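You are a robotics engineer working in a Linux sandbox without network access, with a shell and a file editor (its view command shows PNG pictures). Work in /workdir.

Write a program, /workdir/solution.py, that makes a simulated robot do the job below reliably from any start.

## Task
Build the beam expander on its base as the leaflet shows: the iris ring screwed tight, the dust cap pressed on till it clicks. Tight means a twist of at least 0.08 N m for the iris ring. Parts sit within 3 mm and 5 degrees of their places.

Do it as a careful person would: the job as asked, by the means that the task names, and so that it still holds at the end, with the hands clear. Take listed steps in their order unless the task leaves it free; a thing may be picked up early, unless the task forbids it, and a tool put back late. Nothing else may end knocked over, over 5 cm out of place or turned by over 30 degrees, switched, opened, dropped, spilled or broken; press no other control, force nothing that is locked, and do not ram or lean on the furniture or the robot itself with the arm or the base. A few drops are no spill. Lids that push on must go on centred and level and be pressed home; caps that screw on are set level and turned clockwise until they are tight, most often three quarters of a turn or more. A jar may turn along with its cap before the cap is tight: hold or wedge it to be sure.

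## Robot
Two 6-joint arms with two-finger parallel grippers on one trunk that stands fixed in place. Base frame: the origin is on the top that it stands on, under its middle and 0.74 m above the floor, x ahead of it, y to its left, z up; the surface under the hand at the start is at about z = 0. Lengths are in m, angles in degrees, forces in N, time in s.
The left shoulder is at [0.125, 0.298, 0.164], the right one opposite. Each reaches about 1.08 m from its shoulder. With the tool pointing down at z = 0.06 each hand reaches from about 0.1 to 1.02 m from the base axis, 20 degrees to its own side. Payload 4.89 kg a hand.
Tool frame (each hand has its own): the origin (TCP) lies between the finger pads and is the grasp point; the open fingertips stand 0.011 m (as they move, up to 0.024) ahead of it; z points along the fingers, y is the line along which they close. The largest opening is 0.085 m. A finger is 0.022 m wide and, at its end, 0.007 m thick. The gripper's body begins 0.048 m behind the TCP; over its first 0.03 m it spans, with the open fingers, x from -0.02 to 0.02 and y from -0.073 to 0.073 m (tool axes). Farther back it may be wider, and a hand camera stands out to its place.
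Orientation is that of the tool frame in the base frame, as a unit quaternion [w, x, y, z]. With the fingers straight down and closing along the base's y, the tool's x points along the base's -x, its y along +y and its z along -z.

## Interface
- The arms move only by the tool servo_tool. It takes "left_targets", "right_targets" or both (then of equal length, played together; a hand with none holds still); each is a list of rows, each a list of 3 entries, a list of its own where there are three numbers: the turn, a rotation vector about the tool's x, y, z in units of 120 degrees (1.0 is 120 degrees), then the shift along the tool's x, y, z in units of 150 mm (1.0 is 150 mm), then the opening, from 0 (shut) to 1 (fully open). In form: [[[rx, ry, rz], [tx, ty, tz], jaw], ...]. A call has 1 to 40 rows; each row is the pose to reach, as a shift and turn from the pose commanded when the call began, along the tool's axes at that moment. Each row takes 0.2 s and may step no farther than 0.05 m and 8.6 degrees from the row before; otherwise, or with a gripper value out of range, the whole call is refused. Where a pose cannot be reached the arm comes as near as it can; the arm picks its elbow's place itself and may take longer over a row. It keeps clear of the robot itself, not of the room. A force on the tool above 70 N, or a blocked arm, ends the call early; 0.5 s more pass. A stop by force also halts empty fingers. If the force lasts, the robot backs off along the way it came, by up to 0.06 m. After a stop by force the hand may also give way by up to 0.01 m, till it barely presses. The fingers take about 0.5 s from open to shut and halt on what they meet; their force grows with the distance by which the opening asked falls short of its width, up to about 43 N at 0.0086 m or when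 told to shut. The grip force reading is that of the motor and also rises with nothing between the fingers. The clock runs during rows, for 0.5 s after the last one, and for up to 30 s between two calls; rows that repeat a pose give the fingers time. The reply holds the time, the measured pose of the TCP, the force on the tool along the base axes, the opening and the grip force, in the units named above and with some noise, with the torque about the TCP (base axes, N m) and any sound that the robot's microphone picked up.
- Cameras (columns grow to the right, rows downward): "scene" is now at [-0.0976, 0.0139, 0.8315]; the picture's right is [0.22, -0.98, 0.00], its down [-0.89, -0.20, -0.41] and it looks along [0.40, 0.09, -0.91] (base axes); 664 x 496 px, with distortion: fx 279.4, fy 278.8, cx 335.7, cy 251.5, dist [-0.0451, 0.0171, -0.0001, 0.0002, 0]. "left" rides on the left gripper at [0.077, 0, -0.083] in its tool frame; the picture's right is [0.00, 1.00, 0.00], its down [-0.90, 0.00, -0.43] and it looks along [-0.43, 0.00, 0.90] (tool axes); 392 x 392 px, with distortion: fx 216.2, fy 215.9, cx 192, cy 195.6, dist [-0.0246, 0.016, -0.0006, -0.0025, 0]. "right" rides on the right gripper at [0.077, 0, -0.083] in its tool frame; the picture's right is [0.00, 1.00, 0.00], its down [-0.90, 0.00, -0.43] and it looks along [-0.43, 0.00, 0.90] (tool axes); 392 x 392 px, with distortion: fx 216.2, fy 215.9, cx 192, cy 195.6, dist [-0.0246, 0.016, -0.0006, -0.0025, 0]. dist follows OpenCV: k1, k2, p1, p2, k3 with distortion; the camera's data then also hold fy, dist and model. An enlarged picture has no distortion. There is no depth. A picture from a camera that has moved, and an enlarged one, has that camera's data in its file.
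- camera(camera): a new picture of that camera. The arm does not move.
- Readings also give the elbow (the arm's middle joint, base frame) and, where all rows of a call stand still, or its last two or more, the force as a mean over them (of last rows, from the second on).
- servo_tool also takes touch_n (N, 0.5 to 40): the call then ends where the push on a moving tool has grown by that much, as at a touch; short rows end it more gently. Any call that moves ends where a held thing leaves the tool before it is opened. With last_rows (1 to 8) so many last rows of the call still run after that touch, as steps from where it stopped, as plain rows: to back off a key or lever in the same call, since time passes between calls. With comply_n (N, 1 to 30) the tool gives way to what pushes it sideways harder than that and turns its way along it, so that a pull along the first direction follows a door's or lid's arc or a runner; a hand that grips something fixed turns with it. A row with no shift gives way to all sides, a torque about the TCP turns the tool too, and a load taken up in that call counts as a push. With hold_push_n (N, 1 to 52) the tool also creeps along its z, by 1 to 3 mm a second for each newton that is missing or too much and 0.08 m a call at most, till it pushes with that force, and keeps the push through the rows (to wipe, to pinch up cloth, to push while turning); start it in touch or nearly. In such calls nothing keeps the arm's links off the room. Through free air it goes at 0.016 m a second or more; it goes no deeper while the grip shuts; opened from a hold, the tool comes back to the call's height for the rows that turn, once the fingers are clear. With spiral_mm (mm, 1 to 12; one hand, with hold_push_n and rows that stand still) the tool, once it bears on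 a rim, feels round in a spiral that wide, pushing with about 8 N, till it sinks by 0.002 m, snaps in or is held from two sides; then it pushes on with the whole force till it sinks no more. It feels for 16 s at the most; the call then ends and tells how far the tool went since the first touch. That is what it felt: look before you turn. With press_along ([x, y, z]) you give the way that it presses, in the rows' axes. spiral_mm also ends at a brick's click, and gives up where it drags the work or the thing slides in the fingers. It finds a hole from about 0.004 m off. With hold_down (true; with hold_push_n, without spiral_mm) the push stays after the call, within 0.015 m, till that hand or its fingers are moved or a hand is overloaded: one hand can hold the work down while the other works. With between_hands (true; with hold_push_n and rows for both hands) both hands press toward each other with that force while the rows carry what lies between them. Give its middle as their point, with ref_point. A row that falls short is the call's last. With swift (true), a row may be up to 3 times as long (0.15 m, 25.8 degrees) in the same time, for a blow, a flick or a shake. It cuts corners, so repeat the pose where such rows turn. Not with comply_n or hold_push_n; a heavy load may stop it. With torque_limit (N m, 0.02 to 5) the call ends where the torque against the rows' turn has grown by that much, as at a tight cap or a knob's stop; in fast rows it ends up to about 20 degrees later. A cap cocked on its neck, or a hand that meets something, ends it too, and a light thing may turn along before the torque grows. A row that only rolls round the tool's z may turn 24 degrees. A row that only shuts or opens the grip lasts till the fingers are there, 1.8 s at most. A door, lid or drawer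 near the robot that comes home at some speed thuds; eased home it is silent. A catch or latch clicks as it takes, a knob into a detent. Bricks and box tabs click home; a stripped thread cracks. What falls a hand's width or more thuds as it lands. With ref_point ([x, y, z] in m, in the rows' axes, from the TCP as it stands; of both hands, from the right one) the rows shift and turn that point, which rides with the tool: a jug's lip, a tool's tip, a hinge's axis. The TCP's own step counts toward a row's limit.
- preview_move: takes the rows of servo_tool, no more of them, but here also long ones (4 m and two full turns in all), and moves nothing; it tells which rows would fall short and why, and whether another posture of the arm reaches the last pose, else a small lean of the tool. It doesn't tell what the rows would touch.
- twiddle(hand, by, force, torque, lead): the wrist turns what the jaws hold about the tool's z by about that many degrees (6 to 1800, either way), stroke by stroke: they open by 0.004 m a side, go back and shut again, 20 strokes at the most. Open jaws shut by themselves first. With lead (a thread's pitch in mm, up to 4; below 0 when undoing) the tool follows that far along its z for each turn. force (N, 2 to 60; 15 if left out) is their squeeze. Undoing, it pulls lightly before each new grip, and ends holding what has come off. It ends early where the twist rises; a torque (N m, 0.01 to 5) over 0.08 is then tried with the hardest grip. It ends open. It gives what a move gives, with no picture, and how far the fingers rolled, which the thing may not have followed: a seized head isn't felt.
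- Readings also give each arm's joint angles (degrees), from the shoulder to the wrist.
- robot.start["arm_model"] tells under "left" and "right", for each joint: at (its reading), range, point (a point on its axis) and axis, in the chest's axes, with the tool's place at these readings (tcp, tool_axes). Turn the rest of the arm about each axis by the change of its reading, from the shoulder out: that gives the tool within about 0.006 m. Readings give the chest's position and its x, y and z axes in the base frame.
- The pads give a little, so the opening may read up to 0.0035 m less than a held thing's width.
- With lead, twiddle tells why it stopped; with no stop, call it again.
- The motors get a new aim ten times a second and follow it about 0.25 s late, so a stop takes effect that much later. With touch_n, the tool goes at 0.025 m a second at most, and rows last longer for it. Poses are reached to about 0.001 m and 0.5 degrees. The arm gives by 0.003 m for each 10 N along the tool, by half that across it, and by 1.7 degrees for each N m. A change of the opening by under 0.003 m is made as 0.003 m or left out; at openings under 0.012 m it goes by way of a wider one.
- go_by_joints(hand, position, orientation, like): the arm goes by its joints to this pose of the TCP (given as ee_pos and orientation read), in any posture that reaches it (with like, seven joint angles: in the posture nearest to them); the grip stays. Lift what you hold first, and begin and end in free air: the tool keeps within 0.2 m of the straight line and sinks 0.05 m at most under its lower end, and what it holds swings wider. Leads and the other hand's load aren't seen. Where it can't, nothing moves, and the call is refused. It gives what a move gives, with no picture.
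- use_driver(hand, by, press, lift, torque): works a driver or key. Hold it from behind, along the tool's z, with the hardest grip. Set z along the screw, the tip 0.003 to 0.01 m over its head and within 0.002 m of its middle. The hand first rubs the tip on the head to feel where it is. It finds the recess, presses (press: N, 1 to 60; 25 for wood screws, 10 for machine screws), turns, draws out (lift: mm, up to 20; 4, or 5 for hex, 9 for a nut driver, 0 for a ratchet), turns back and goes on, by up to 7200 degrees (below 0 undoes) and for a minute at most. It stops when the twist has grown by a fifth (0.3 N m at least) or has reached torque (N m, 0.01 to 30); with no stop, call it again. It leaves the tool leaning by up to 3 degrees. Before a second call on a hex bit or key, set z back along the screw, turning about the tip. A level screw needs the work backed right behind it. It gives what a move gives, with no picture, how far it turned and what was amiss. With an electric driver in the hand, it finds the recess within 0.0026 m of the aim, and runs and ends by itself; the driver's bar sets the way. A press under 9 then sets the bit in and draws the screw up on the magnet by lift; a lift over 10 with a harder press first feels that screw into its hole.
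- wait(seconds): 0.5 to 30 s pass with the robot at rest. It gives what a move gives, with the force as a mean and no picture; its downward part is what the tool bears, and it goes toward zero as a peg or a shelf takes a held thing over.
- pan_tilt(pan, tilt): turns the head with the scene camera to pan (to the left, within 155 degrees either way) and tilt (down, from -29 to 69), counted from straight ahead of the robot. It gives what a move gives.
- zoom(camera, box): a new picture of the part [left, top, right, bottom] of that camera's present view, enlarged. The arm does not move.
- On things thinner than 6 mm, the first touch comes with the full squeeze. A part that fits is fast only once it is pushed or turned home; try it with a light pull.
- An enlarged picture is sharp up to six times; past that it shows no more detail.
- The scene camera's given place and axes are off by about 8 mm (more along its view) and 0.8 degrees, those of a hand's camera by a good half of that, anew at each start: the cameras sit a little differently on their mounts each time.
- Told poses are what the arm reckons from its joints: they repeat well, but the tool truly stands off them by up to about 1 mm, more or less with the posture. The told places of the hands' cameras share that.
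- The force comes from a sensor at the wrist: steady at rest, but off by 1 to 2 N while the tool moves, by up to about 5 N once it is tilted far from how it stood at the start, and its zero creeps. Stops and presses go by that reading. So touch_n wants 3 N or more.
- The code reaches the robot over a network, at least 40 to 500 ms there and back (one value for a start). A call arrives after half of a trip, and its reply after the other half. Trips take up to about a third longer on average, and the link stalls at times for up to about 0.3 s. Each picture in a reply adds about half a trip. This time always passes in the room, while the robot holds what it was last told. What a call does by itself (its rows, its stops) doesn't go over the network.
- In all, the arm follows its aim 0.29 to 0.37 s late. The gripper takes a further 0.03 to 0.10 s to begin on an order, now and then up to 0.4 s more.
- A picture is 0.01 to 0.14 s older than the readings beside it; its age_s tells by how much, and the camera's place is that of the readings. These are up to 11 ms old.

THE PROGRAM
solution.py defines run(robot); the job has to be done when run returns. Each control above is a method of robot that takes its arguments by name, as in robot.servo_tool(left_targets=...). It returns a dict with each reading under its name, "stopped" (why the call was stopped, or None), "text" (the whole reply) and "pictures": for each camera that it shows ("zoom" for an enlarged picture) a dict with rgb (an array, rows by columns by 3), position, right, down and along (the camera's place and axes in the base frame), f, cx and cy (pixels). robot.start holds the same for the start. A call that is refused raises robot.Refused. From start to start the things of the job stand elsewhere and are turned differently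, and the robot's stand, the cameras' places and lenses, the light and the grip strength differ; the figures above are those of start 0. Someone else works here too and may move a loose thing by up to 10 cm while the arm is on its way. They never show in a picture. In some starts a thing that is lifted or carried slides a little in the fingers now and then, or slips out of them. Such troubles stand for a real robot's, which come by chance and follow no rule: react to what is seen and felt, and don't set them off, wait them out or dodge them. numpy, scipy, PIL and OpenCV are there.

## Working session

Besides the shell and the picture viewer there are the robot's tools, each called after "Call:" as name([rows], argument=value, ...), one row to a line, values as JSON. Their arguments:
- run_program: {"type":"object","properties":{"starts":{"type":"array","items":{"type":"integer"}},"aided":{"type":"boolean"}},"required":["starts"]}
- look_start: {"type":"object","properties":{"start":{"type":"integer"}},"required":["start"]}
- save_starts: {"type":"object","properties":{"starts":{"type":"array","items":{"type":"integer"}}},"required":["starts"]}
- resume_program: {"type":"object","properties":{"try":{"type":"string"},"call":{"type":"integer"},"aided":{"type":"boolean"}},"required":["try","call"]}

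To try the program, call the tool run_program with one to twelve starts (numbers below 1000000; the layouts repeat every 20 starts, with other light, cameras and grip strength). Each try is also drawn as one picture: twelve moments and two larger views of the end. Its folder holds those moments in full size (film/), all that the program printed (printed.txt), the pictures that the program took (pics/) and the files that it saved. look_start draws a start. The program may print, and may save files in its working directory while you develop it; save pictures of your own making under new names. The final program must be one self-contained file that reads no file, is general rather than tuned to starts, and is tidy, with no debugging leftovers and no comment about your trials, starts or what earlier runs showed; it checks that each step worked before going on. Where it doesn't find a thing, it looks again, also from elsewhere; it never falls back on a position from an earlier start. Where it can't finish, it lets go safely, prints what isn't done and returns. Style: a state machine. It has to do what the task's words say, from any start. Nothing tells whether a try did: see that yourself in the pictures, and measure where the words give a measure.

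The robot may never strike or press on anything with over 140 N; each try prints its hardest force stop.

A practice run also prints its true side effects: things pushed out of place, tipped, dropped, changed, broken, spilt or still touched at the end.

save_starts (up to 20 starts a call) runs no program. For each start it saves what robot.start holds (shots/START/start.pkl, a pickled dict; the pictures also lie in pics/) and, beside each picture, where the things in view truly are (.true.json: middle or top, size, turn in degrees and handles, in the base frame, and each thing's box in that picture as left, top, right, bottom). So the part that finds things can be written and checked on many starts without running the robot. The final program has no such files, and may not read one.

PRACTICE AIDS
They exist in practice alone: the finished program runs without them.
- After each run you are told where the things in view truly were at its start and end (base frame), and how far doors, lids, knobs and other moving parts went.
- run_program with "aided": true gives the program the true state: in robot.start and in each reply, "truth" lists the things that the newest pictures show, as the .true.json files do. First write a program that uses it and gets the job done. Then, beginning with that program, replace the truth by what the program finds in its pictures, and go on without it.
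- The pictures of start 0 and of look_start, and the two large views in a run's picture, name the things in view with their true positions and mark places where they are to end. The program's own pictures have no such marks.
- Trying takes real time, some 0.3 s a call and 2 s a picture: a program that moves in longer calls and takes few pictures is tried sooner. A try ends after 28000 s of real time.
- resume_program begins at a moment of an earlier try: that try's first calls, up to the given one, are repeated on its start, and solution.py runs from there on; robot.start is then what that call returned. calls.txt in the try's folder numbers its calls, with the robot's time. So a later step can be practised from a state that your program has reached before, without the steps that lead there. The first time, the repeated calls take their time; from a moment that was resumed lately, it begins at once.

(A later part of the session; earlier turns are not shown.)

```bash
cd /workdir/dev; cat p50_bench.py p60_calib.py
```

```text
# ---------------------------------------------------------------- the bench

MAST = [(0, 0, 52, 65), *[(x, 0, 36, 112) for x in (48, 0, -48, -96)],
        *[(-0.23 * (z - 140), 0, 24, z) for z in range(160, 900, 40)]]
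HEAD_AREA = np.array([-40, -640]), np.array([790, 640])
SEARCH_RANGE = 135
LIKELY_PART = 0.35
LOW_STOP = 125.0                  # how far from the tower a load is taken up to its height


class Bench:
    """What stands on the table.  Obstacles are posts: (x, y, radius, top)."""

    def __init__(self, robot):
        self.robot = robot
        self.hands = [Hand(robot, "right"), Hand(robot, "left")]
        self.base = self.stand = None
        self.built = []                # posed in the base's own frame
        self.loose, self.leaflet, self.surroundings = [], [], []
        self.head_error = np.zeros(3)
        self.spoilt = []               # tool poses that have led to trouble
        self.doubted = []              # parts that a close look did not bear out
        self.strays = []               # of the last plan: (kind, patch) for what may be a missing part

    def tower(self, *more):
        """The base with what has been built on it, in the base's own frame."""
        return Assembly([(BASE.shape, np.eye(4))] + [(part.kind.shape, part.pose) for part in (*self.built, *more)])

    def missing(self):
        """How many parts of each kind are neither built in nor known to lie somewhere."""
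        return Counter(kind for kind, _ in STEPS) - Counter(part.kind for part in self.built + self.loose)

    def floor(self, point):
        """The height of what a part over this point lies on."""
        if np.linalg.norm(point[:2] - self.base[:2, 3]) < DISC_RADIUS:
            return DISC_HEIGHT
        on_stand = self.stand and np.all(abs(apply(inverse(self.stand.pose), point)[:2]) < (68, 18))
        return 26.0 if on_stand else 0.0

    # Finding things

    def head_plan(self):
        """The table as the head camera sees it, joined from enlarged pictures."""
        self.robot.pan_tilt(pan=0, tilt=62)
        lens = self.robot.camera(camera="scene")["pictures"]["scene"]
        whole = View(lens, camera_pose(lens))
        corners = whole.project(np.array([[a[0], b[1], 0] for a in HEAD_AREA for b in HEAD_AREA]))
        first, size = np.maximum(corners.min(0), 0), whole.size / 5
        last = np.minimum(corners.max(0), whole.size) - size
        columns, rows = (np.linspace(a, b, 1 + int(np.ceil((b - a) / (n - 6)))) for a, b, n in zip(first, last, size))
        boxes = [[int(k) for k in (u, v, u + size[0], v + size[1])] for u in columns for v in rows]
        tiles = [self.robot.zoom(camera="scene", box=box)["pictures"]["zoom"] for box in boxes]
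        return Plan([View(tile, shifted(camera_pose(tile), self.head_error)) for tile in tiles], *HEAD_AREA)

    def hand_plan(self, hand, point):
        """The table round a point, as a hand's camera sees it from above."""
        view = hand.look(point, 1.2 * SEARCH_RANGE)
        plan = Plan([view], point[:2] - SEARCH_RANGE, point[:2] + SEARCH_RANGE)
        plan.exclude(self.leaflet)
        return plan

    def survey(self):
        """Find the leaflet, the base, the rod stand and the loose parts with the head camera."""
        for hand in self.hands:
            hand.park()
        plan = self.head_plan()
        self.leaflet, self.surroundings = plan.leaflet(), plan.surroundings()
        plan.exclude(self.leaflet)
        self._find_base(plan)
        hidden, self.loose = [part for part in self.loose if not plan.shows(part.middle())], []
        self.gather(plan)
        self.loose += [part for part in hidden if self.missing()[part.kind] and self._vacant(part)]

    def _find_base(self, plan):
        yaws = np.arange(-42, 45, 6) + (0 if self.base is None else yaw_of(self.base))
        fits = [locate(plan, self.tower(), [upright(T[:3, 3], yaw) for yaw in yaws], 8, (4, 4, 0, 0, 0, 5))
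                for T in plan.spot(BASE, UPRIGHT, 2)]
        fit = max(fits, key=lambda fit: fit.score, default=Fit(None))
        if self.base is None:
            if fit.score < GOOD_FIT:
                raise Trouble("the base is not in view")
            green = cv2.blur(plan.masks["green"].astype(np.float32), (13, 13))
            self.base = max((fit.pose @ upright((0, 0, 0), turn) for turn in (0, 90, 180, 270)),
                            key=lambda T: plan.sample(green, plan.project(apply(T, [FIBRE_TIP]))))
        elif fit.score > GOOD_FIT and apart(fit.pose, self.base) > 8:
            self.base = fit.pose

    def _find_rods(self, plan):
        """Find the rod stand and the rods that stand in it."""
        worth, stand = max(plan.recognise(STAND, [UPRIGHT]), key=lambda entry: entry[0], default=(0, None))
        if worth > LIKELY_PART:
            if self.stand and apart(stand.pose, self.stand.pose) > 12:
                self.loose = [part for part in self.loose if not (part.is_standing_rod() and part.heights()[0] > 2)]
            self.stand = stand
        for at in STAND_HOLES * bool(self.stand):
            rod = Part(ROD, self.stand.pose @ upright((*at, 4)))
            screens = [(STAND.shape, self.stand.pose), (self.tower(), self.base)]
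            if self.missing()[ROD] and self._vacant(rod):
                if refine([plan], ROD.shape, rod.pose, (2, 2, 0, 2, 2, 0), screens, pivot=10).score > GOOD_FIT:
                    self.loose.append(rod)

    def gather(self, plan):
        """Take the missing parts that a plan shows in among the loose ones."""
        plan.exclude([(*self.base[:2, 3], 29, self.tower().height)])
        if self.missing()[ROD]:
            self._find_rods(plan)
        plan.exclude([post for part in self._standing_about() for post in part.posts()])
        found = [entry for kind in self.missing()
                 for entry in plan.recognise(kind, [LYING] if kind is ROD else [UPRIGHT, LYING], self.floor)]
        self._accept(part for worth, part in sorted(found, key=lambda entry: -entry[0]) if worth > LIKELY_PART)
        if self.missing()[ROD]:
            self._accept(plan.rods_on_end())
        plan.exclude([post for post in self.posts() if post[3] < 300 and post[3] != DISC_HEIGHT])
        self.strays = [(kind, patch) for kind in self.missing() if kind.colour != "pale" for patch in plan.patches(kind)]
        plan.exclude([(*self.base[:2, 3], DISC_RADIUS, DISC_HEIGHT)])
        self.strays += [(kind, patch) for kind in self.missing() if kind.colour == "pale" for patch in plan.patches(kind)]

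    def _accept(self, parts):
        for part in parts:
            if self.missing()[part.kind] and self._vacant(part) and self.lies_flat(part):
                self.loose.append(part)

    def _vacant(self, part):
        return all(np.linalg.norm(part.middle() - other.middle()) > 20 for other in self.loose)

    def lies_flat(self, part):
        """Whether nothing suggests that a part leans on something."""
        if part.kind is ROD and part.pitch() == LYING:
            spine, posts = part.spine(), self.posts(part)
            posts = posts[posts[:, 3] < 100]
            if (np.linalg.norm(spine[:, None, :2] - posts[:, :2], axis=2) < posts[:, 2] + 8).any():
                return False
        return not any(other.pitch() % 180 == part.pitch() % 180 and np.linalg.norm(other.middle() - part.middle()) < 12
                       for other in self.doubted)

    def _standing_about(self):
        return self.loose + [self.stand] * bool(self.stand)

    def correct_head(self, error):
        """Move all that the head camera has seen by the error that a hand's camera has found."""
        self.head_error = self.head_error + error
        for posts in (self.leaflet, self.surroundings):
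            posts[:] = [np.add(post, [*error[:2], 0, 0]) for post in posts]
        for part in self._standing_about():
            part.pose = shifted(part.pose, error)

    # Keeping clear

    def posts(self, but=None):
        """All obstacles but one part, or but the base with what is on it."""
        posts = [*MAST, *self.leaflet, *self.surroundings] + [(*hand.foot[:2], 85, 240) for hand in self.hands]
        posts += [post for part in self._standing_about() if part is not but for post in part.posts()]
        if but is not BASE:
            posts += [(*apply(self.base, x * X)[:2], radius, top) for x, radius, top in BASE_POSTS]
            posts += [post for part in self.built for post in Part(part.kind, self.base @ part.pose).posts()]
        return np.array(posts, float)

    def room(self, hand, poses, opening, posts, load=None):
        """The least gap from the arm (with a load) at these poses to the posts, to the other arm and to itself."""
        arms = [hand.spheres(T, opening) for T in poses]
        spheres = np.vstack([*map(np.vstack, arms), *(Part(load.kind, T @ load.pose).spine() for T in poses if load)])
        aside = np.linalg.norm(spheres[:, None, :2] - posts[:, :2], axis=2) - posts[:, 2]
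        above = spheres[:, 2:3] - posts[:, 3]
        gaps = np.where((aside > 0) & (above > 0), np.hypot(aside, above), np.maximum(aside, above)).min(1)
        other = next(other for other in self.hands if other is not hand)
        return min((gaps - spheres[:, 3]).min(),
                   gap_between(spheres, np.vstack(other.spheres(other.rest, FULL_OPENING))) - 15,
                   *(gap_between(own, upper_arm) - 26 for own, _, upper_arm in arms))

    def rated(self, hand, options, opening, but=None, load=None, enough=16.0):
        """The options (each a list of tool poses) that can be had, with a rating: the roomiest and handiest first."""
        rated, posts = [], self.posts(but)
        for poses in options:
            if all(hand.reaches(T) for T in poses):
                room = self.room(hand, poses, opening, posts, load)
                strain = max(hand.strain(T) for T in poses)
                spoilt = sum(apart(T, poses[0]) < 30 and np.linalg.norm(rotvec(T[:3, :3].T @ poses[0][:3, :3])) < 20
                             for T in self.spoilt)
                if room > 1:
                    rated.append((min(room, enough) - strain - 8 * spoilt, poses))
        return sorted(rated, key=lambda entry: -entry[0])

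    def best(self, hand, options, opening, but=None):
        return next(iter(self.rated(hand, options, opening, but)), (-np.inf, None))

    def best_hand(self, options, opening=FULL_OPENING):
        """The hand that does best at one of these tool poses, and the pose; or None twice."""
        rated = [(*self.best(hand, [[T] for T in options], opening), hand) for hand in self.hands]
        _, poses, hand = max(rated, key=lambda entry: entry[0] - 4 * entry[2].parked)
        return (hand, poses[0]) if poses else (None, None)

    def use(self, hand):
        """Only one arm is over the table at a time."""
        for other in self.hands:
            if other is not hand:
                other.park()
        hand.unpark()

    def way(self, hand, start, goal, margin=14.0):
        """The legs that lead up, across and down to the goal by the lowest way that is clear."""
        load, posts, ways = hand.load, self.posts(), []

        def room(poses):
            return self.room(hand, poses, hand.asked_opening, posts, load)

        lowest = 185.0
        if load:
            lowest = 45 + max(T[2, 3] - Part(load.kind, T @ load.pose).heights()[0] for T in (start, goal))
        at_ends = min(margin, room([start, goal]) - 1)
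        for height in np.arange(max(goal[2, 3], lowest), 490, 20):
            up, over = hand.raised(start, max(height, start[2, 3])), hand.raised(goal, height)
            up_and_down = room(hand.path(start, up, 25) + hand.path(over, goal, 25))
            for round_foot in (False, True):
                poses = hand.path(up, over, 25, 12, round_foot)
                across = room(poses) if all(hand.reaches(T) for T in poses[1:]) else -np.inf
                if min(across, up_and_down) >= min(at_ends, 2):
                    ways.append((min(across - margin, up_and_down - at_ends, 0), height, up, over, round_foot))
            if any(way[0] == 0 for way in ways):
                break
        if not ways:
            return []
        _, _, up, over, round_foot = max(ways, key=lambda way: way[0] - way[1] / 100)
        return [(T, T is over and round_foot) for T, before in ((up, start), (over, up), (goal, over))
                if T is goal or not np.allclose(T, before, atol=1e-3)]

    def travel(self, hand, goal, margin=14.0):
        for stops in ([hand.aim, goal], [hand.aim, hand.ready, goal]):
            ways = [self.way(hand, *ends, margin) for ends in zip(stops, stops[1:])]
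            if all(ways):
                return hand.follow(sum(ways, []), step=30 if hand.load else 42)
        raise OutOfReach(f"the {hand.side} arm has no clear way")

    def bring(self, hand, goal):
        """Carry the load to a pose by the tower, and keep it low till it is near: what slips should not fall far."""
        there = Part(hand.load.kind, goal @ hand.load.pose)
        out = ((hand.aim @ hand.load.pose)[:3, 3] - self.base[:3, 3]) * [1, 1, 0]
        drop, stops = there.heights()[0] - 45, []
        if drop > 30 and np.linalg.norm(out) > LOW_STOP + 15:
            steps = [self.base[:3, 3] + LOW_STOP * rot(Z, turn) @ unit(out) - there.middle() for turn in (0, 25, -25)]
            stops = [shifted(goal, (x, y, -drop)) for x, y, _ in steps]
        for stop in filter(hand.reaches, stops):
            if self.room(hand, [stop], hand.asked_opening, self.posts(), hand.load) > 15:
                legs, last_legs = self.way(hand, hand.aim, stop), self.way(hand, stop, goal, 9)
                if legs and last_legs and max(T[2, 3] for T, _ in legs) < goal[2, 3] - 20:
                    return hand.follow(legs + last_legs, step=30)
        return self.travel(hand, goal, 9)


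# ---------------------------------------------------------------- hand camera calibration

# Where the top of the base is put in the tool's frame, the tool's turn and its tilt.
CALIBRATION_VIEWS = [((40, 0, 130), 0, 0), ((0, 0, 60), 0, 0), ((70, 0, 70), 0, 0), ((30, 60, 90), 0, 0),
                     ((30, -60, 90), 0, 0), ((20, 0, 60), -80, 0), ((0, 0, 60), -40, 30), ((30, 0, 70), 0, -12),
                     ((0, 0, 60), 40, 30), ((20, 0, 60), 80, 0), ((50, 0, 60), 160, 0), ((50, 0, 60), -160, 0)]


def adjust_mount(sightings, base):
    """The base's pose and the camera's mount that best explain edges seen from several tool poses."""
    def unpack(x):
        return upright(base[:3, 3] + x[:3], yaw_of(base) + x[3]), nudged(CAMERA_MOUNT, x[4:])

    def misfit(x):
        pose, mount = unpack(x)
        terms = [x[4:] / np.repeat([6, 1], 3), [pose[2, 3] / 0.5]]
        for edges, pixels, normals, weights in sightings:
            edges.view.camera = edges.view.tool @ mount
            off = ((edges.pixels(pose) - pixels) * normals).sum(1) / edges.view.scale(base[:3, 3]) / 0.15
            terms.append(np.sign(off) * np.sqrt(2 * (np.hypot(1, off) - 1) * weights * 3 / len(off)))
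        return np.concatenate(terms)

    return unpack(least_squares(misfit, np.zeros(10)).x)


def calibrate(bench, hand):
    """Find how the hand's camera sits on its mount, and with that where the base stands."""
    shape, sightings = BASE.shape, []
    hand.asked_opening = FULL_OPENING

    def viewpoints(yaw):
        top = apply(bench.base, shape.height * Z)
        poses = [facing(top, spot, yaw + turn, tilt) for spot, turn, tilt in CALIBRATION_VIEWS]
        return [T if hand.reaches(T) and bench.room(hand, [T], FULL_OPENING, bench.posts()) > 15 else None for T in poses]

    natural = heading(bench.base[:3, 3] - hand.foot)
    yaw = max(natural + np.array([0, -30, 30, -60, 60, -90, 90, -120, 120]),
              key=lambda yaw: sum(T is not None for T in viewpoints(yaw)[:10]))
    for index in range(len(CALIBRATION_VIEWS)):
        T = viewpoints(yaw)[index]
        if T is None or len(sightings) == 10:
            continue
        bench.travel(hand, T)
        view = hand.look(apply(bench.base, 48 * Z), 38 if sightings else 60)
        turns = (0,) if sightings else (-6, 0, 6)
        guesses = [bench.base @ upright((0, 0, 0), turn) for turn in turns]
        fit = locate(view, shape, guesses, 12 if sightings else 30, (6, 6, 8, 1, 1, 4), hand.screens())
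        fit = refine([view], shape, fit.pose, (6, 6, 8, 1, 1, 4), hand.screens())
        if fit.score < GOOD_FIT:
            continue
        edges = visible_edges(view, shape, fit.pose, hand.screens())
        offsets, weights, normals = edges.find(fit.pose, 1.2)
        sightings.append((edges, edges.pixels(fit.pose) + offsets[:, None] * normals, normals, weights))
        bench.base, hand.mount = adjust_mount(sightings, upright(fit.pose[:3, 3] * [1, 1, 0], yaw_of(fit.pose)))
    if len(sightings) < 6:
        raise Trouble(f"the {hand.side} camera saw the base too seldom")
    hand.calibrated = True
```

```bash
cd /workdir/dev; cat p70_handling.py
```

```text
# ---------------------------------------------------------------- planning how to move a part

FINGER_GAP = 10.0                               # how much wider than a part the fingers open to take it
SHIFTING_TILTS = (0, 20, -20, 35, -35, 55)
TURNING_TILTS = ((-35, 55), (55, -35))          # at the pick and at the put-down: a quarter turn


@dataclass
class Move:
    """A way to take a part, and either seat it or put it down again handier."""
    hand: Hand
    part: Part
    grasp: np.ndarray
    viewpoint: np.ndarray
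    last_tilt: float
    seating: bool
    retried: bool = False


def grasps(part, tilt, last_tilt, seating):
    """The tool poses that take a part with one tilt, such that it can be let go with another."""
    kind, pitch, turn = part.kind, part.pitch(), np.sign(last_tilt - tilt)
    axis = heading(part.pose[:3, 2])
    if pitch == LYING:
        yaws = [axis + 90 + 90 * turn] if turn and kind in ONE_WAY else [axis, axis + 180]
        low = 0.8 if kind is ROD else 2 if turn else max(2, kind.shape.width / 2 - 12)
        aside, half = 0.0, kind.shape.height / 2
    else:
        yaws = yaw_of(part.pose) + np.arange(0, 360, 90 if kind.square else 15)
        low = kind.low if seating else 2
        aside, half = (3 if kind.square else -8) * np.sin(np.radians(tilt)), kind.shape.width / 2
    if turn and kind is not ROD:
        aside = turn * (half - 2 - corner_drop(last_tilt))
    tips = np.r_[part.middle()[:2], part.heights()[0] + low + corner_drop(tilt)]
    return [facing(tips + rot(Z, yaw) @ (aside * X), fingertip(kind.shape.width) * Z, yaw, tilt) for yaw in yaws]


def viewpoint(part, grasp):
    """A pose over a grasp from which the camera looks down on the part."""
    over = shifted(grasp, 65 * Z)
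    gap = (part.middle() - (over @ CAMERA_MOUNT)[:3, 3]) * [0.6, 0.6, 0]
    return shifted(over, unit(gap) * min(np.linalg.norm(gap), 45))


def squared_up(kind, pose):
    """The same pose of a held part, counted with its y along the fingers' closing line."""
    if kind not in ONE_WAY and pose[:3, 2] @ (X - Z) < 0:
        pose = kind.reversed(pose)
    spin = heading(pose[:3, :3].T @ Y) - 90
    return pose @ upright((0, 0, 0), 90 * round(spin / 90) if kind.square else spin)


def seatings(bench, kind, seat, held):
    """For each way round: the tool's pose with the part seated, above the tower, and beside that to look."""
    caged = kind is not ROD and any(part.kind is ROD and part.heights()[1] > seat[2] for part in bench.built)
    rise = max(bench.tower().height - seat[2], kind.entry) + (22 if kind is ROD else 10)
    options = []
    for turn in range(0, 360, 90 if caged else 15):
        seated = bench.base @ upright(seat, turn) @ inverse(held)
        back = rot(Z, tool_yaw(seated)) @ X * (1 if tool_tilt(seated) < 20 else -1.6)
        over = shifted(seated, rise * Z)
        options.append([seated, over, shifted(over, (kind.radius + 22) * back)])
    return options


def best_seating(bench, hand, kind, seat, held):
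    return bench.best(hand, seatings(bench, kind, seat, held), kind.shape.width + 8, None if kind is ROD else BASE)


def ways_onward(part):
    """Tilt at the pick, tilt at the end, whether it ends on the seat, and what speaks against it."""
    if part.pitch() == UPRIGHT:
        return [(tilt, tilt, True, tilt / 15) for tilt in part.kind.tilts]
    if part.kind is ROD:
        return [(0, 90, True, 0)]
    return [(*tilts, False, 0) for tilts in TURNING_TILTS]


def ways_aside(part):
    """Likewise, for moving a part to where it is handier."""
    per_degree = 0.2 if part.kind is ROD else 0.07
    return [(tilt, tilt, False, 8 + abs(tilt) * per_degree) for tilt in SHIFTING_TILTS if not part.is_standing_rod()]


def best_move(bench, part, seat, ways):
    """The best move of a part in one of these ways, with its rating."""
    kind, rated = part.kind, [(-np.inf, None)]
    for tilt, last_tilt, seating, cost in ways:
        for hand in bench.hands:
            options = [[G, viewpoint(part, G), hand.raised(G, 220)]
                       for G in grasps(part, tilt, last_tilt, seating) if hand.reaches(G)]
            rating, poses = bench.best(hand, options, kind.shape.width + FINGER_GAP, part)
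            if poses and seating:
                held = squared_up(kind, inverse(poses[0]) @ part.pose)
                rating = min(rating, best_seating(bench, hand, kind, seat, held)[0] + 4)
            if np.isfinite(rating):
                rated.append((rating - cost - 3 * hand.parked, Move(hand, part, *poses[:2], last_tilt, seating)))
    return max(rated, key=lambda entry: entry[0])


def plan_move(bench, kind, seat):
    """The best way to get a loose part of this kind nearer to its seat, or None."""
    return max((best_move(bench, part, seat, ways_onward(part) + ways_aside(part))
                for part in bench.loose if part.kind is kind), key=lambda entry: entry[0])[1]


def crossings(patch):
    """Where the fingers can shut across a patch at about its narrowest: the point, their yaw and what speaks against it."""
    middle, found = patch.mean(0), []
    for yaw in range(0, 360, 10):
        along, across, _ = ((patch - middle) @ rot(Z, yaw)).T
        for share in (0, -0.18, 0.18, -0.35, 0.35):
            aside = share * np.ptp(along)
            ends = across[abs(along - aside) < 14] if (abs(along - aside) < 14).any() else across
            at = middle + rot(Z, yaw) @ (aside, (ends.min() + ends.max()) / 2, 0)
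            found.append((np.ptp(across), at, yaw, 12 * abs(share)))
    width = min(entry[0] for entry in found)
    return width, [entry[1:] for entry in found if entry[0] < 1.12 * width + 6]


def plan_rescue(bench, kind, patch):
    """A way to take a part that shows only as a patch, as low as there is room, and the opening for it."""
    (width, places), posts, moves = crossings(patch), bench.posts(), [(-np.inf, None, None)]
    low, pitch = (0.8, LYING) if kind is ROD else (1.5, UPRIGHT)
    for floor, gap, tilt, hand in product((0, 12, 26), (22, 10), SHIFTING_TILTS, bench.hands):
        cost = floor / 2 + (22 - gap) / 4 + abs(tilt) / (4 if kind is ROD else 10) + 3 * hand.parked
        opening = min(width + gap, FULL_OPENING)
        for at, yaw, off_middle in places:
            if 16 - cost - off_middle > moves[-1][0]:
                grasp = facing((*at[:2], floor + low + corner_drop(tilt)), fingertip(width) * Z, yaw, tilt)
                rating, poses = bench.best(hand, [[grasp, shifted(grasp, 60 * Z), hand.raised(grasp, 220)]], opening)
                if rating - cost - off_middle > moves[-1][0] and bench.room(hand, [grasp], width, posts) > 1:
                    part = Part(kind, kind.resting(patch.mean(0), yaw, pitch, floor))
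                    moves.append((rating - cost - off_middle, Move(hand, part, *poses[:2], tilt, False), opening))
    if len(moves) == 1:
        raise Trouble(f"there is no way to take the fallen {kind.name}")
    return moves[-1][1:]


def settled(part, at, floor=0.0):
    """The pose that a part, held about level, takes when put down over a point."""
    axis = part.pose[:3, 2]
    level = unit(axis * ([1, 1, 0] if part.pitch() == LYING else [0, 0, 1]))
    flat = Part(part.kind, turned(part.pose, turn_onto(axis, level), part.middle()))
    return shifted(flat.pose, np.r_[at - flat.middle()[:2], floor - flat.heights()[0]])


def putting_down(bench, hand, tilt, seat):
    """The tool's pose for putting its load on a roomy spot, in a way that lets the next move go on from there."""
    load, posts = hand.load, bench.posts()
    spots = np.mgrid[180:460:15, -300:301:15].reshape(2, -1).T
    room = (np.linalg.norm(spots[:, None] - posts[:, :2], axis=2) - posts[:, 2] - np.minimum(posts[:, 3], 150) / 3).min(1)
    reach = np.min([np.linalg.norm(spots - other.foot[:2], axis=1) for other in bench.hands], 0)
    worth = np.minimum(room, 80) - np.linalg.norm(spots - hand.pose[:2, 3], axis=1) / 30 - np.maximum(350 - reach, 0)
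    options = []
    for _ in range(8):
        at = spots[worth.argmax()]
        worth[np.linalg.norm(spots - at, axis=1) < 40] = -np.inf
        for yaw in range(0, 360, 20):
            down = settled(Part(load.kind, pointing_down((0, 0, 0), yaw, tilt) @ load.pose), at) @ inverse(load.pose)
            options.append([down, shifted(down, 45 * Z)])
    best = (-np.inf, None)
    for rating, (down, _) in bench.rated(hand, options, load.kind.shape.width + FINGER_GAP, load=load, enough=45):
        if min(rating / 4, 8) <= best[0]:
            break
        part = Part(load.kind, down @ load.pose)
        onward = max(best_move(bench, part, seat, ways_onward(part))[0], -50)
        best = max(best, (min(rating / 4, onward), down), key=lambda entry: entry[0])
    return best[1]


# ---------------------------------------------------------------- measuring with a hand's camera

def look_at(hand, part, margin):
    """A view of a part, or of the head of a standing rod, and the shape that is to be seen in it."""
    shape = part.kind.shape
    if part.is_standing_rod():
        return hand.look(apply(part.pose, 118 * Z), 8 + margin), ROD_HEAD
    return hand.look(part.middle(), np.hypot(part.kind.radius, shape.height / 2) + margin), shape


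def find_close_up(hand, part):
    """Fit a part near where it is thought to be.  One that has fallen may lie the other way round."""
    (view, shape), kind = look_at(hand, part, 16), part.kind
    turns = (-4, 0, 4) if kind.square or part.pitch() == LYING else (0,)
    fits = [locate(view, shape, [turned(pose, rot(Z, turn), part.middle()) for turn in turns], 14,
                   (5, 5, 0.5, 0, 0, 3), hand.screens(), pivot=kind.shape.height / 2)
            for pose in [part.pose, kind.reversed(part.pose)][:1 + (kind in ONE_WAY)]]
    return fits[-1] if fits[-1].score > fits[0].score + 0.08 else fits[0]


def measure_load(hand):
    """Find how the part sits in the fingers: the grip turns it a little, and it may have slid down."""
    kind, screens = hand.load.kind, hand.screens()
    standing_rod = Part(kind, hand.pose @ hand.load.pose).is_standing_rod()
    held = squared_up(kind, hand.load.pose)
    view, shape = look_at(hand, Part(kind, shifted(hand.pose @ held, -5 * Z)), 12 if standing_rod else 10)
    prior = view.tool @ held
    guesses = [shifted(prior, -slide * Z) for slide in (np.arange(-7.5, 30, 1.5) if standing_rod else np.arange(-3, 12, 1.5))]
    grip = np.clip(apply(inverse(held), 10 * Z)[2], 0, kind.shape.height)
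    spread = (0.2, 1, 10, 0, 0, 0) if standing_rod else (0.5, 1, 5, 2, 4, 2)
    fit = locate(view, shape, guesses, 1.0, spread, screens, pivot=grip, prior=prior, yaw=tool_yaw(view.tool))
    if fit.score < GOOD_FIT:
        raise Unseen(f"the {kind.name} is not seen in the fingers")
    hand.load.pose = inverse(view.tool) @ fit.pose


def measure_foot(hand):
    """Turn a held rod's pose about its head, so that it ends at the first rim that shows along its shaft.

    The hand rises between the pictures: the rim keeps its place in them, and what lies behind it does not.
    """
    swings, profiles = np.arange(-11, 11, 0.1), []
    for rise in (0, 14, 14):
        if rise:
            hand.go(shifted(hand.aim, rise * Z), step=10)
        view = hand.look((hand.pose @ hand.load.pose)[:3, 3], 16)
        pose = view.tool @ hand.load.pose
        near = unit((view.camera[:3, 3] - pose[:3, 3]) * [1, 1, 0])
        rim = np.array([rot(Z, turn) @ near for turn in range(-60, 61, 10)])
        feet = pose[:3, 3] + np.outer(swings, near)
        inner, outer = (view.sample(LIFTED_SHADOWS[view.rgb], view.project(feet[:, None] + radius * rim + 0.9 * Z)).mean(1)
                        for radius in (2.7, 3.3))
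        profiles.append(ndimage.gaussian_filter1d(np.linalg.norm(outer - inner, axis=1), 1))
    steps = np.median(profiles, 0)
    peaks = find_peaks(steps, prominence=max(6, steps.max() / 5))[0]
    if len(peaks):
        head = apply(pose, ROD.shape.height * Z)
        hand.load.pose = inverse(view.tool) @ turned(pose, turn_onto(pose[:3, 2], head - feet[peaks[0]]), head)


def measure_tower(bench, hand, height, *more):
    """Find the base again from the edges of what stands on it, round about this height."""
    view, tower, screens = hand.look(apply(bench.base, height * Z), 36), bench.tower(*more), hand.screens(True)
    fit = refine([view], tower, bench.base, (3, 3, 0.3, 0, 0, 2), screens, height)
    if fit.score < CLEAR_FIT:
        guesses = [bench.base @ upright((0, 0, 0), turn) for turn in (-4, 0, 4)]
        fit = locate(view, tower, guesses, 12, (3, 3, 0.3, 0, 0, 2), screens, pivot=height)
    if fit.score < GOOD_FIT:
        raise Unseen("the base is not where it was")
    bench.base = fit.pose
    return view


def tower_views(bench, part):
    """Tool poses from which the camera looks aslant at a part of the tower, between the open fingers."""
    top = apply(bench.base, part.pose[:3, 3] + part.kind.shape.height * Z)
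    spot = (-10, 0, max(bench.tower().height - top[2], 0) + 55)
    return [facing(top, spot, yaw_of(bench.base) + turn) for turn in range(0, 360, 30)]


def search_views(point):
    """Tool poses from which the camera sees the table round a point, clear of the fingers."""
    spot = apply(CAMERA_MOUNT, (0, -90, 320))
    return [facing(point, spot, yaw, tilt) for tilt in (40, 20) for yaw in range(0, 360, 30)]


def seen_seated(bench, hand, part, proud=0.0):
    """How well the picture shows a part, posed in the base's frame, at that place or up to proud above it."""
    kind, top = part.kind, part.kind.shape.height * Z
    if kind is ROD:
        view = look_at(hand, Part(ROD, bench.base @ part.pose), 10)[0]
    else:
        view = measure_tower(bench, hand, part.heights()[1] - 5, part)
    seat, screens = bench.base @ part.pose, [*hand.screens(), (bench.tower(), bench.base)]
    level = max((refine([view], kind.shape, shifted(seat, z * Z), (0.4, 0.4, 0.5, 0, 0, 1), screens)
                 for z in {0.0, proud}), key=lambda fit: fit.score)
    free = refine([view], kind.shape, level.pose, (1, 1, 3, 4, 4, 2), screens)
    pose = free.pose if free.score > level.score + 0.05 else level.pose
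    off = apply(pose, top) - apply(seat, top)
    off[2] -= np.clip(off[2], 0, proud)
    return level.score if lean_of(pose) < 4 and np.linalg.norm(off) < 1.8 else 0.0
```

```bash
cd /workdir/dev; cat p80_machine.py
```

```text
# ---------------------------------------------------------------- the state machine

MOST_ATTEMPTS = 30                # plans and recoveries in one step
HOME = 1.5                        # how near to its seat a part counts as home
NUDGES = [0 * X, 0 * X] + [rot(Z, turn) @ (2 * X) for turn in (0, 180, 60, 240, 120, 300)]
LOWEST_IN_CAGE = 104.5            # the knuckles meet the rods' ends if the fingertips go lower
IRIS_TORQUE, IRIS_LEAD = 0.2, 1.0
CAP_PUSHES = (15, 25, 38, 50)


class State(Enum):
    SURVEY = auto()
    CALIBRATE = auto()
    PLAN = auto()
    INSPECT = auto()
    SEARCH = auto()
    RESCUE = auto()
    PICK = auto()
    PUT_DOWN = auto()
    PUT_BACK = auto()
    CARRY = auto()
    INSERT = auto()
    LET_IN = auto()
    SCREW = auto()
    SQUARE = auto()
    PRESS = auto()
    CHECK = auto()
    RECOVER = auto()
    FINISH = auto()
    DONE = auto()


class Builder:
    """Each state is the method of its name, which returns the next state."""

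    def __init__(self, robot):
        self.robot, self.bench = robot, Bench(robot)
        self.hand = self.bench.hands[0]
        self.move = None              # the present pick, and what is to follow it
        self.turn = 0.0               # the part's turn on its seat
        self.over = self.beside = None
        self.attempts = 0             # in the present step
        self.last_seen = np.zeros(3)  # where a search begins
        self.rescues = []             # where the fingers have gone for a stray patch
        self.lifted = False           # whether the step's part has been taken up
        self.fastened = False         # whether it has been screwed tight or has clicked

    def run(self, state=State.SURVEY):
        while state is not State.DONE:
            self.attempts += state in (State.PLAN, State.RECOVER)
            if self.attempts > MOST_ATTEMPTS:
                state = State.FINISH
            try:
                state = getattr(self, state.name.lower())()
            except (Trouble, self.robot.Refused) as trouble:
                print(trouble)
                state = State.DONE if state is State.FINISH else State.RECOVER

    @property
    def step(self):
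        return STEPS[len(self.bench.built)]

    def seated(self):
        """The tool's pose with its load on the seat."""
        return self.bench.base @ upright(self.step[1], self.turn) @ inverse(self.hand.load.pose)

    def height_over_seat(self):
        return (self.hand.pose @ self.hand.load.pose)[2, 3] - apply(self.bench.base, self.step[1])[2]

    def take(self, hand):
        self.hand = hand
        self.bench.use(hand)

    # Finding out

    def survey(self):
        self.bench.survey()
        return State.PLAN if all(hand.calibrated for hand in self.bench.hands) else State.CALIBRATE

    def calibrate(self):
        bench = self.bench
        for hand in reversed(bench.hands):
            if not hand.calibrated:
                seen = bench.base
                self.take(hand)
                calibrate(bench, hand)
                bench.correct_head((bench.base[:3, 3] - seen[:3, 3]) * [1, 1, 0])
        return State.PLAN

    def plan(self):
        if len(self.bench.built) == len(STEPS):
            return State.FINISH
        kind, seat = self.step
        if self.bench.missing()[kind]:
            return State.INSPECT if self.lifted else State.SEARCH
        self.move = plan_move(self.bench, kind, seat)
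        if not self.move:
            raise Trouble(f"there is no way to take the {kind.name}")
        return State.PICK

    def inspect(self):
        """A part that has left the fingers may be in its place after all: see that from two sides."""
        bench, (kind, seat) = self.bench, self.step
        part = Part(kind, upright(seat))
        views, scores = tower_views(bench, part), []
        while len(scores) < 2 and min(scores, default=1) > SEATED_FIT:
            hand, self.beside = bench.best_hand(views)
            if not hand:
                return State.SEARCH
            self.go_to_look(hand, self.beside)
            try:
                scores.append(seen_seated(bench, hand, part, kind.proud))
            except Unseen:
                return State.SEARCH
            views = [T for T in views if apart(T @ CAMERA_MOUNT, self.beside @ CAMERA_MOUNT) > 80]
        if min(scores) < SEATED_FIT or np.mean(scores) < CLEAR_FIT:
            return State.SEARCH
        return State.CHECK if self.fastened else {IRIS: State.SCREW, CAP: State.PRESS}.get(kind, State.CHECK)

    def search(self):
        """Look the table over with the hands' cameras, beginning with the likeliest places."""
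        bench, kind = self.bench, self.step[0]
        grid = [np.array([x, y, 0.0]) for x in (130, 330, 530) for y in range(-500, 501, 200)]
        grid.sort(key=lambda point: np.linalg.norm(point - self.last_seen))
        for point in [patch.mean(0) for patch in self.strays()] + [self.last_seen] + grid:
            with suppress(OutOfReach):
                self.look_over(point)
            if not bench.missing()[kind]:
                return State.PLAN
            if self.strays():
                return State.RESCUE
        raise Trouble(f"the {kind.name} is nowhere to be seen")

    def look_over(self, point):
        hand, pose = self.bench.best_hand(search_views(point * [1, 1, 0]))
        if hand:
            self.go_to_look(hand, pose)
            self.bench.gather(self.bench.hand_plan(hand, point * [1, 1, 0]))

    def go_to_look(self, hand, pose):
        self.take(hand)
        hand.asked_opening = FULL_OPENING
        self.bench.spoilt.append(pose)
        self.bench.travel(hand, pose)

    def strays(self):
        """The patches that may be the step's part and have not been tried too often, the nearest first."""
        patches = [patch for kind, patch in self.bench.strays if kind is self.step[0]
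                   and sum(np.linalg.norm(patch.mean(0) - point) < 25 for point in self.rescues) < 3]
        return sorted(patches, key=lambda patch: np.linalg.norm(patch.mean(0) - self.last_seen))

    # Handling

    def pick(self):
        bench, move = self.bench, self.move
        hand, part, kind = move.hand, move.part, move.part.kind
        self.take(hand)
        self.last_seen = part.middle()
        bench.spoilt.append(move.grasp)
        hand.asked_opening = kind.shape.width + FINGER_GAP
        bench.travel(hand, move.viewpoint)
        grip, fit = inverse(part.pose) @ move.grasp, find_close_up(hand, part)
        if fit.score < GOOD_FIT:
            return self.lose(part)
        same_way_round, part.pose = fit.pose[:3, 2] @ part.pose[:3, 2] > 0, fit.pose
        if kind is ROD and not bench.lies_flat(part):
            return self.lose(part)
        if not same_way_round:
            print(f"the {kind.name} lies the other way round")
            return State.PLAN
        grasp = part.pose @ grip
        above = shifted(grasp, (part.heights()[1] + 8 - hand.lowest_tip(grasp)) * Z)
        hand.go(above)
        if hand.feel((grasp, 5), force=6) and hand.pose[2, 3] > grasp[2, 3] + 2:
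            raise Trouble(f"the fingers met something over the {kind.name}")
        view, shape = look_at(hand, part, 6)
        fit = locate(view, shape, [part.pose], 2, (5, 5, 0.5, 0, 0, 3), hand.screens(), pivot=kind.shape.height / 2)
        if fit.score < GOOD_FIT:
            hand.go(above)
            return self.lose(part)
        part.pose = fit.pose
        move.grasp = part.pose @ grip
        hand.go(move.grasp)
        if kind is ROD and part.pitch() == LYING:
            hand.feel((shifted(move.grasp, -4 * Z), 1), force=4)
            part.pose = shifted(part.pose, (hand.lowest_tip(hand.pose) - part.heights()[0]) * Z)
        hand.grip(part)
        bench.spoilt.pop()
        bench.loose.remove(part)
        return self.lift()

    def lose(self, part):
        print(f"the {part.kind.name} is not where it was")
        self.bench.loose.remove(part)
        self.bench.doubted.append(part)
        return State.SEARCH

    def rescue(self):
        """A fallen part that leans on something is taken by its outline, and moved to a clear spot."""
        bench, kind = self.bench, self.step[0]
        self.last_seen = self.strays()[0].mean(0)
        self.look_over(self.last_seen)
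        patches = self.strays()
        self.rescues.append(self.last_seen)
        if not patches:
            return State.PLAN
        self.move, opening = plan_rescue(bench, kind, patches[0])
        hand, grasp = self.move.hand, self.move.grasp
        self.take(hand)
        bench.spoilt.append(grasp)
        hand.asked_opening = opening
        bench.travel(hand, self.move.viewpoint)
        if kind is ROD:
            hand.feel((shifted(grasp, 35 * Z), 5), (shifted(grasp, 3 * Z), 2), (shifted(grasp, -4 * Z), 1), force=4)
        elif hand.feel((shifted(grasp, 35 * Z), 5), (grasp, 2), force=4):
            hand.go(shifted(hand.aim, 2 * Z))
        hand.grip_by_feel(self.move.part)
        self.move.grasp, bench.doubted = hand.aim, []
        return self.lift()

    def lift(self):
        self.lifted = True
        self.hand.go(shifted(self.hand.aim, 45 * Z), step=10)
        return State.CARRY if self.move.seating else State.PUT_DOWN

    def put_down(self):
        hand, kind = self.hand, self.step[0]
        pose = putting_down(self.bench, hand, self.move.last_tilt, self.step[1])
        if pose is None:
            raise Trouble(f"there is no place to put the {kind.name} down")
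        at = Part(kind, pose @ hand.load.pose).middle()[:2]
        self.bench.travel(hand, shifted(pose, 45 * Z))
        with suppress(Unseen):
            measure_load(hand)
        self.set_down(settled(Part(kind, hand.pose @ hand.load.pose), at) @ inverse(hand.load.pose))
        return State.PLAN

    def put_back(self):
        self.bench.travel(self.hand, shifted(self.move.grasp, 45 * Z))
        self.set_down(self.move.grasp)
        return State.SURVEY

    def set_down(self, pose):
        hand, part = self.hand, Part(self.hand.load.kind, pose @ self.hand.load.pose)
        hand.go(shifted(pose, 35 * Z))
        touched = hand.feel((shifted(pose, 5 * Z), 3), (shifted(pose, -5 * Z), 1), force=4)
        if not touched or part.is_standing_rod() and hand.pose[2, 3] > pose[2, 3] + 16:
            raise Trouble(f"the {part.kind.name} would not stay there")
        hand.release(FINGER_GAP)
        self.bench.loose.append(part)
        hand.go(shifted(hand.aim, 60 * Z), step=15)

    def carry(self):
        bench, hand, (kind, seat) = self.bench, self.hand, self.step
        hand.load.pose = squared_up(kind, hand.load.pose)
        poses = best_seating(bench, hand, kind, seat, hand.load.pose)[1]
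        if not poses:
            raise Trouble(f"there is no way to seat the {kind.name}")
        seated, self.over, self.beside = poses
        bench.spoilt.append(seated)
        self.turn = yaw_of(inverse(bench.base) @ seated @ hand.load.pose)
        if is_level(seated):
            views = [[T] for T in tower_views(bench, Part(kind, upright(seat)))]
            for _, (view,) in bench.rated(hand, views, hand.asked_opening, load=hand.load)[:1]:
                bench.bring(hand, view)
                measure_tower(bench, hand, seat[2] + kind.entry)
            bench.travel(hand, self.beside, 9)
            measure_load(hand)
        else:
            bench.bring(hand, self.beside)
            measure_load(hand)
            measure_tower(bench, hand, seat[2] + kind.entry)
            if kind is ROD:
                measure_foot(hand)
        self.over = shifted(self.seated(), (self.over[2, 3] - seated[2, 3]) * Z)
        hand.go(shifted(hand.aim, max(self.over[2, 3] - hand.aim[2, 3], 0) * Z), step=10)
        if hand.feel((self.over, 5), force=5):
            raise Trouble(f"the {kind.name} met the tower")
        return State.LET_IN if kind is GOLD else State.INSERT

    def insert(self):
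        """Lower the part by touch.  Where it lands on a rim, measure again and try a little to the side."""
        hand, (kind, seat) = self.hand, self.step
        for nudge in NUDGES:
            goal = shifted(self.seated(), rot(Z, tool_yaw(hand.pose)) @ nudge)
            legs = [(kind.entry + 3, 4), (kind.entry - 4, 1), (3, 2.5), (-4, 1)]
            legs = [(shifted(goal, z * Z), step) for z, step in legs if z != 3 or kind.entry > 12]
            touched = hand.feel(*legs, force=5)
            if touched and self.height_over_seat() > HOME:
                measure_load(hand)
            if touched and self.height_over_seat() < (kind.entry - 1 if kind.proud else HOME):
                return State.SCREW if kind is IRIS else self.let_go()
            hand.go(shifted(hand.aim, max(kind.entry + 4 - self.height_over_seat(), 4) * Z), step=5)
            measure_load(hand)
            if not is_level(hand.pose):
                measure_tower(self.bench, hand, seat[2] + kind.entry)
        raise Trouble(f"the {kind.name} does not go in")

    def let_in(self):
        """The fingers cannot reach this seat between the rods: the part slips down the last bit."""
        hand, seated = self.hand, self.seated()
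        hand.feel((shifted(seated, (LOWEST_IN_CAGE - hand.lowest_tip(seated)) * Z), 3), force=4)
        return self.let_go(4)

    def screw(self):
        hand = self.hand
        if not hand.load:
            self.grip_on_tower(Part(IRIS, upright(np.add(self.step[1], IRIS.proud * Z))))
        tight = hand.tighten(IRIS_TORQUE, IRIS_LEAD) or hand.tighten(IRIS_TORQUE, IRIS_LEAD)
        hand.go(shifted(hand.aim, 30 * Z), step=12)
        if not tight:
            raise Trouble("the iris ring does not get tight")
        return State.SQUARE

    def square(self):
        """The twist has turned the cage within its play: the flat pads set the end plate straight again."""
        self.grip_on_tower(self.bench.built[-1])
        self.hand.release()
        self.hand.go(shifted(self.hand.aim, 45 * Z), step=12)
        self.fastened = True
        return State.CHECK

    def grip_on_tower(self, part):
        """Take hold of a part, posed in the base's frame, from above."""
        bench, hand = self.bench, self.hand
        part = Part(part.kind, bench.base @ part.pose)
        hand.asked_opening = part.kind.shape.width + FINGER_GAP
        options = [[grasp, shifted(grasp, 45 * Z)] for grasp in grasps(part, 0, 0, True)]
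        poses = bench.best(hand, options, hand.asked_opening, BASE)[1]
        if not poses:
            raise Trouble(f"there is no way to take hold of the {part.kind.name}")
        hand.go(poses[1])
        if hand.feel((poses[0], 5), force=5):
            raise Trouble("the fingers met the tower")
        hand.grip(part)

    def press(self):
        """Press the cap home with the shut fingertips."""
        hand, top = self.hand, apply(self.bench.base, np.add(self.step[1], CAP.shape.height * Z))
        home = facing(top, fingertip(0) * Z, tool_yaw(hand.pose))
        hand.go(shifted(home, 25 * Z), step=12)
        hand.set_opening(0)
        hand.feel((shifted(home, 10 * Z), 4), (shifted(home, -3 * Z), 1), force=5)
        for force in CAP_PUSHES:
            hand.push(force)
            if hand.clicked:
                break
        self.fastened = hand.clicked
        hand.back_off(40)
        if not self.fastened:
            raise Trouble("the dust cap does not click")
        return State.CHECK

    def let_go(self, gap=8.0):
        hand = self.hand
        hand.release(gap)
        hand.go(shifted(hand.aim, (self.over[2, 3] - hand.aim[2, 3]) * Z), step=12)
        return State.PRESS if self.step[0] is CAP else State.INSPECT if is_level(hand.pose) else State.CHECK

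    def check(self):
        kind, seat = self.step
        part = Part(kind, upright(seat))
        self.hand.asked_opening = 60
        self.hand.go(self.beside, step=20)
        if seen_seated(self.bench, self.hand, part) < SEATED_FIT:
            raise Trouble(f"the {kind.name} is not on its seat")
        self.bench.built.append(part)
        self.attempts, self.lifted, self.fastened = 0, False, False
        self.rescues, self.bench.spoilt, self.bench.doubted = [], [], []
        return State.PLAN

    # Getting out of trouble

    def recover(self):
        self.last_seen = self.hand.pose[:3, 3]
        self.get_clear()
        if not self.hand.load:
            return State.SURVEY
        self.move.retried = not self.move.retried
        return State.PUT_BACK if not self.move.retried else State.CARRY if self.move.seating else State.PUT_DOWN

    def get_clear(self):
        hand = self.hand
        if not hand.parked:
            hand.back_off(20)
            with suppress(OutOfReach):
                hand.go(hand.raised(hand.aim, max(hand.aim[2, 3], 280)), step=15)

    def finish(self):
        for kind, _ in STEPS[len(self.bench.built):]:
            print(f"not done: {kind.name}")
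        for let_go_safely in (self.put_back, self.put_down):
            if self.hand.load:
                with suppress(Trouble):
                    self.get_clear()
                    let_go_safely()
        for hand in self.bench.hands:
            hand.park()
        return State.DONE


def run(robot):
    Builder(robot).run()
```

Call:
run_program(starts=[53,54])

```text
start 53: the program ran to its end; ended at 978 s after 430 calls; force stops 0; side effects: none; picture: runs/041_start53/film.png
truly, at the start (base frame, m): fibre port base middle [0.213, 0.03, 0.027], turned -151.0 degrees; cage rod middle [0.381, 0.254, 0.067], turned -86.0 degrees; cage rod middle [0.383, 0.22, 0.067], turned -86.0 degrees; cage rod middle [0.385, 0.187, 0.067], turned -86.0 degrees; cage rod middle [0.387, 0.153, 0.067], turned -86.0 degrees; green lens cell middle [0.356, -0.213, 0.007], turned 2.0 degrees; short lens tube middle [0.169, 0.176, 0.008], turned 7.0 degrees; red cage plate middle [0.286, 0.162, 0.006], turned 173.0 degrees; gold waveplate cell middle [0.405, -0.166, 0.007], turned -79.0 degrees; long lens tube middle [0.42, -0.108, 0.015], turned -102.0 degrees; blue cage plate middle [0.223, -0.274, 0.006], turned 141.0 degrees; purple lens cell middle [0.314, -0.39, 0.007], turned 39.0 degrees; short lens tube middle [0.116, 0.169, 0.008], turned 32.0 degrees; silver end plate middle [0.271, 0.343, 0.01], turned -147.0 degrees; iris ring middle [0.329, -0.129, 0.011], turned -86.0 degrees; dust cap middle [0.125, -0.1, 0.007], turned -2.0 degrees
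truly, at the end (base frame, m): fibre port base middle [0.183, 0.039, 0.027], turned -151.0 degrees; cage rod middle [0.162, 0.045, 0.089], turned -1.0 degrees; cage rod middle [0.189, 0.06, 0.089], turned -72.0 degrees; cage rod middle [0.177, 0.019, 0.089], turned -95.0 degrees; cage rod middle [0.203, 0.034, 0.089], turned -101.0 degrees; red cage plate middle [0.183, 0.039, 0.075], turned -150.0 degrees; blue cage plate middle [0.183, 0.039, 0.118], turned 121.0 degrees; silver end plate middle [0.183, 0.04, 0.149], turned -150.0 degrees; iris ring middle [0.183, 0.04, 0.163], turned -56.0 degrees; dust cap middle [0.183, 0.04, 0.173], turned -2.0 degrees
the left camera saw the base too seldom

start 54: the program ran to its end; ended at 915 s after 431 calls; force stops 0; side effects: none; picture: runs/041_start54/film.png
truly, at the start (base frame, m): fibre port base middle [0.211, -0.043, 0.027], turned -103.0 degrees; cage rod middle [0.404, 0.224, 0.067], turned -84.0 degrees; cage rod middle [0.407, 0.19, 0.067], turned -84.0 degrees; cage rod middle [0.41, 0.156, 0.067], turned -84.0 degrees; cage rod middle [0.414, 0.123, 0.067], turned -84.0 degrees; green lens cell middle [0.312, 0.132, 0.007], turned 147.0 degrees; short lens tube middle [0.317, -0.032, 0.008], turned 84.0 degrees; red cage plate middle [0.434, 0.058, 0.006], turned 138.0 degrees; gold waveplate cell middle [0.275, -0.234, 0.007], turned -31.0 degrees; long lens tube middle [0.402, -0.252, 0.015], turned -20.0 degrees; blue cage plate middle [0.39, -0.175, 0.006], turned 77.0 degrees; purple lens cell middle [0.401, -0.38, 0.007], turned -94.0 degrees; short lens tube middle [0.221, 0.092, 0.008], turned 84.0 degrees; silver end plate middle [0.293, 0.259, 0.01], turned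 -165.0 degrees; iris ring middle [0.153, -0.169, 0.011], turned -70.0 degrees; dust cap middle [0.379, -0.115, 0.007], turned -77.0 degrees
truly, at the end (base frame, m): fibre port base middle [0.211, -0.043, 0.027], turned -104.0 degrees; cage rod middle [0.193, -0.054, 0.089], turned -44.0 degrees; cage rod middle [0.222, -0.061, 0.089], turned -117.0 degrees; cage rod middle [0.229, -0.031, 0.089], turned -88.0 degrees; cage rod middle [0.2, -0.025, 0.089], turned -149.0 degrees; red cage plate middle [0.211, -0.043, 0.075], turned -104.0 degrees; blue cage plate middle [0.211, -0.042, 0.118], turned 168.0 degrees; silver end plate middle [0.212, -0.043, 0.149], turned -103.0 degrees; iris ring middle [0.212, -0.043, 0.163], turned -52.0 degrees; dust cap middle [0.212, -0.043, 0.173], turned -89.0 degrees
the green lens cell does not go in
```

```bash
cd /workdir; ls runs/041_start53 runs/041_start54 | head -40; cat runs/041_start54/printed.txt; sed -n 95,175p runs/041_start54/calls.txt | cut -c1-200
```

```text
runs/041_start53:
calls.txt
film
film.png
pics
printed.txt
solution.py

runs/041_start54:
calls.txt
film
film.png
pics
printed.txt
solution.py
the green lens cell does not go in
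95 176.1 s zoom
96 176.3 s zoom
97 178.6 s servo_tool
98 178.6 s zoom
99 179.9 s servo_tool
100 179.9 s zoom
101 180.1 s zoom
102 182.5 s servo_tool
103 182.5 s zoom
104 183.8 s servo_tool
105 183.8 s zoom
106 184.0 s zoom
107 186.3 s servo_tool
108 186.4 s zoom
109 187.6 s servo_tool
110 187.7 s zoom
111 187.8 s zoom
112 190.2 s servo_tool
113 190.2 s zoom
114 191.4 s servo_tool
115 191.5 s zoom
116 191.7 s zoom
117 193.3 s servo_tool
118 197.0 s servo_tool
119 199.9 s servo_tool
120 199.9 s zoom
121 200.1 s zoom
122 201.3 s servo_tool
123 203.4 s servo_tool
124 206.5 s servo_tool
125 207.8 s servo_tool
126 209.2 s servo_tool
127 210.5 s servo_tool
128 210.6 s zoom
129 217.0 s servo_tool
130 217.1 s zoom
131 218.5 s servo_tool
132 220.1 s servo_tool
133 220.1 s zoom
134 221.3 s servo_tool
135 223.3 s servo_tool
136 225.2 s servo_tool
137 227.8 s servo_tool
138 227.9 s zoom
139 228.1 s zoom
140 229.3 s servo_tool
141 231.7 s servo_tool
142 235.9 s servo_tool
143 237.2 s servo_tool
144 238.6 s servo_tool
145 239.9 s servo_tool
146 240.0 s zoom
147 248.5 s servo_tool
148 248.6 s zoom
149 250.0 s servo_tool
150 252.3 s servo_tool
151 252.4 s zoom
152 253.6 s servo_tool
153 255.1 s servo_tool
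154 257.1 s servo_tool
155 261.7 s servo_tool
156 261.8 s zoom
157 261.9 s zoom
158 262.1 s zoom
159 263.4 s servo_tool
160 263.5 s zoom
161 264.8 s servo_tool
162 264.9 s zoom
163 266.1 s servo_tool
164 268.4 s servo_tool
165 275.4 s servo_tool
166 276.7 s servo_tool
167 279.3 s servo_tool
168 281.3 s servo_tool
169 281.4 s zoom
170 287.9 s servo_tool
171 287.9 s zoom
172 289.3 s servo_tool
173 291.7 s servo_tool
174 291.7 s zoom
175 292.9 s servo_tool
```

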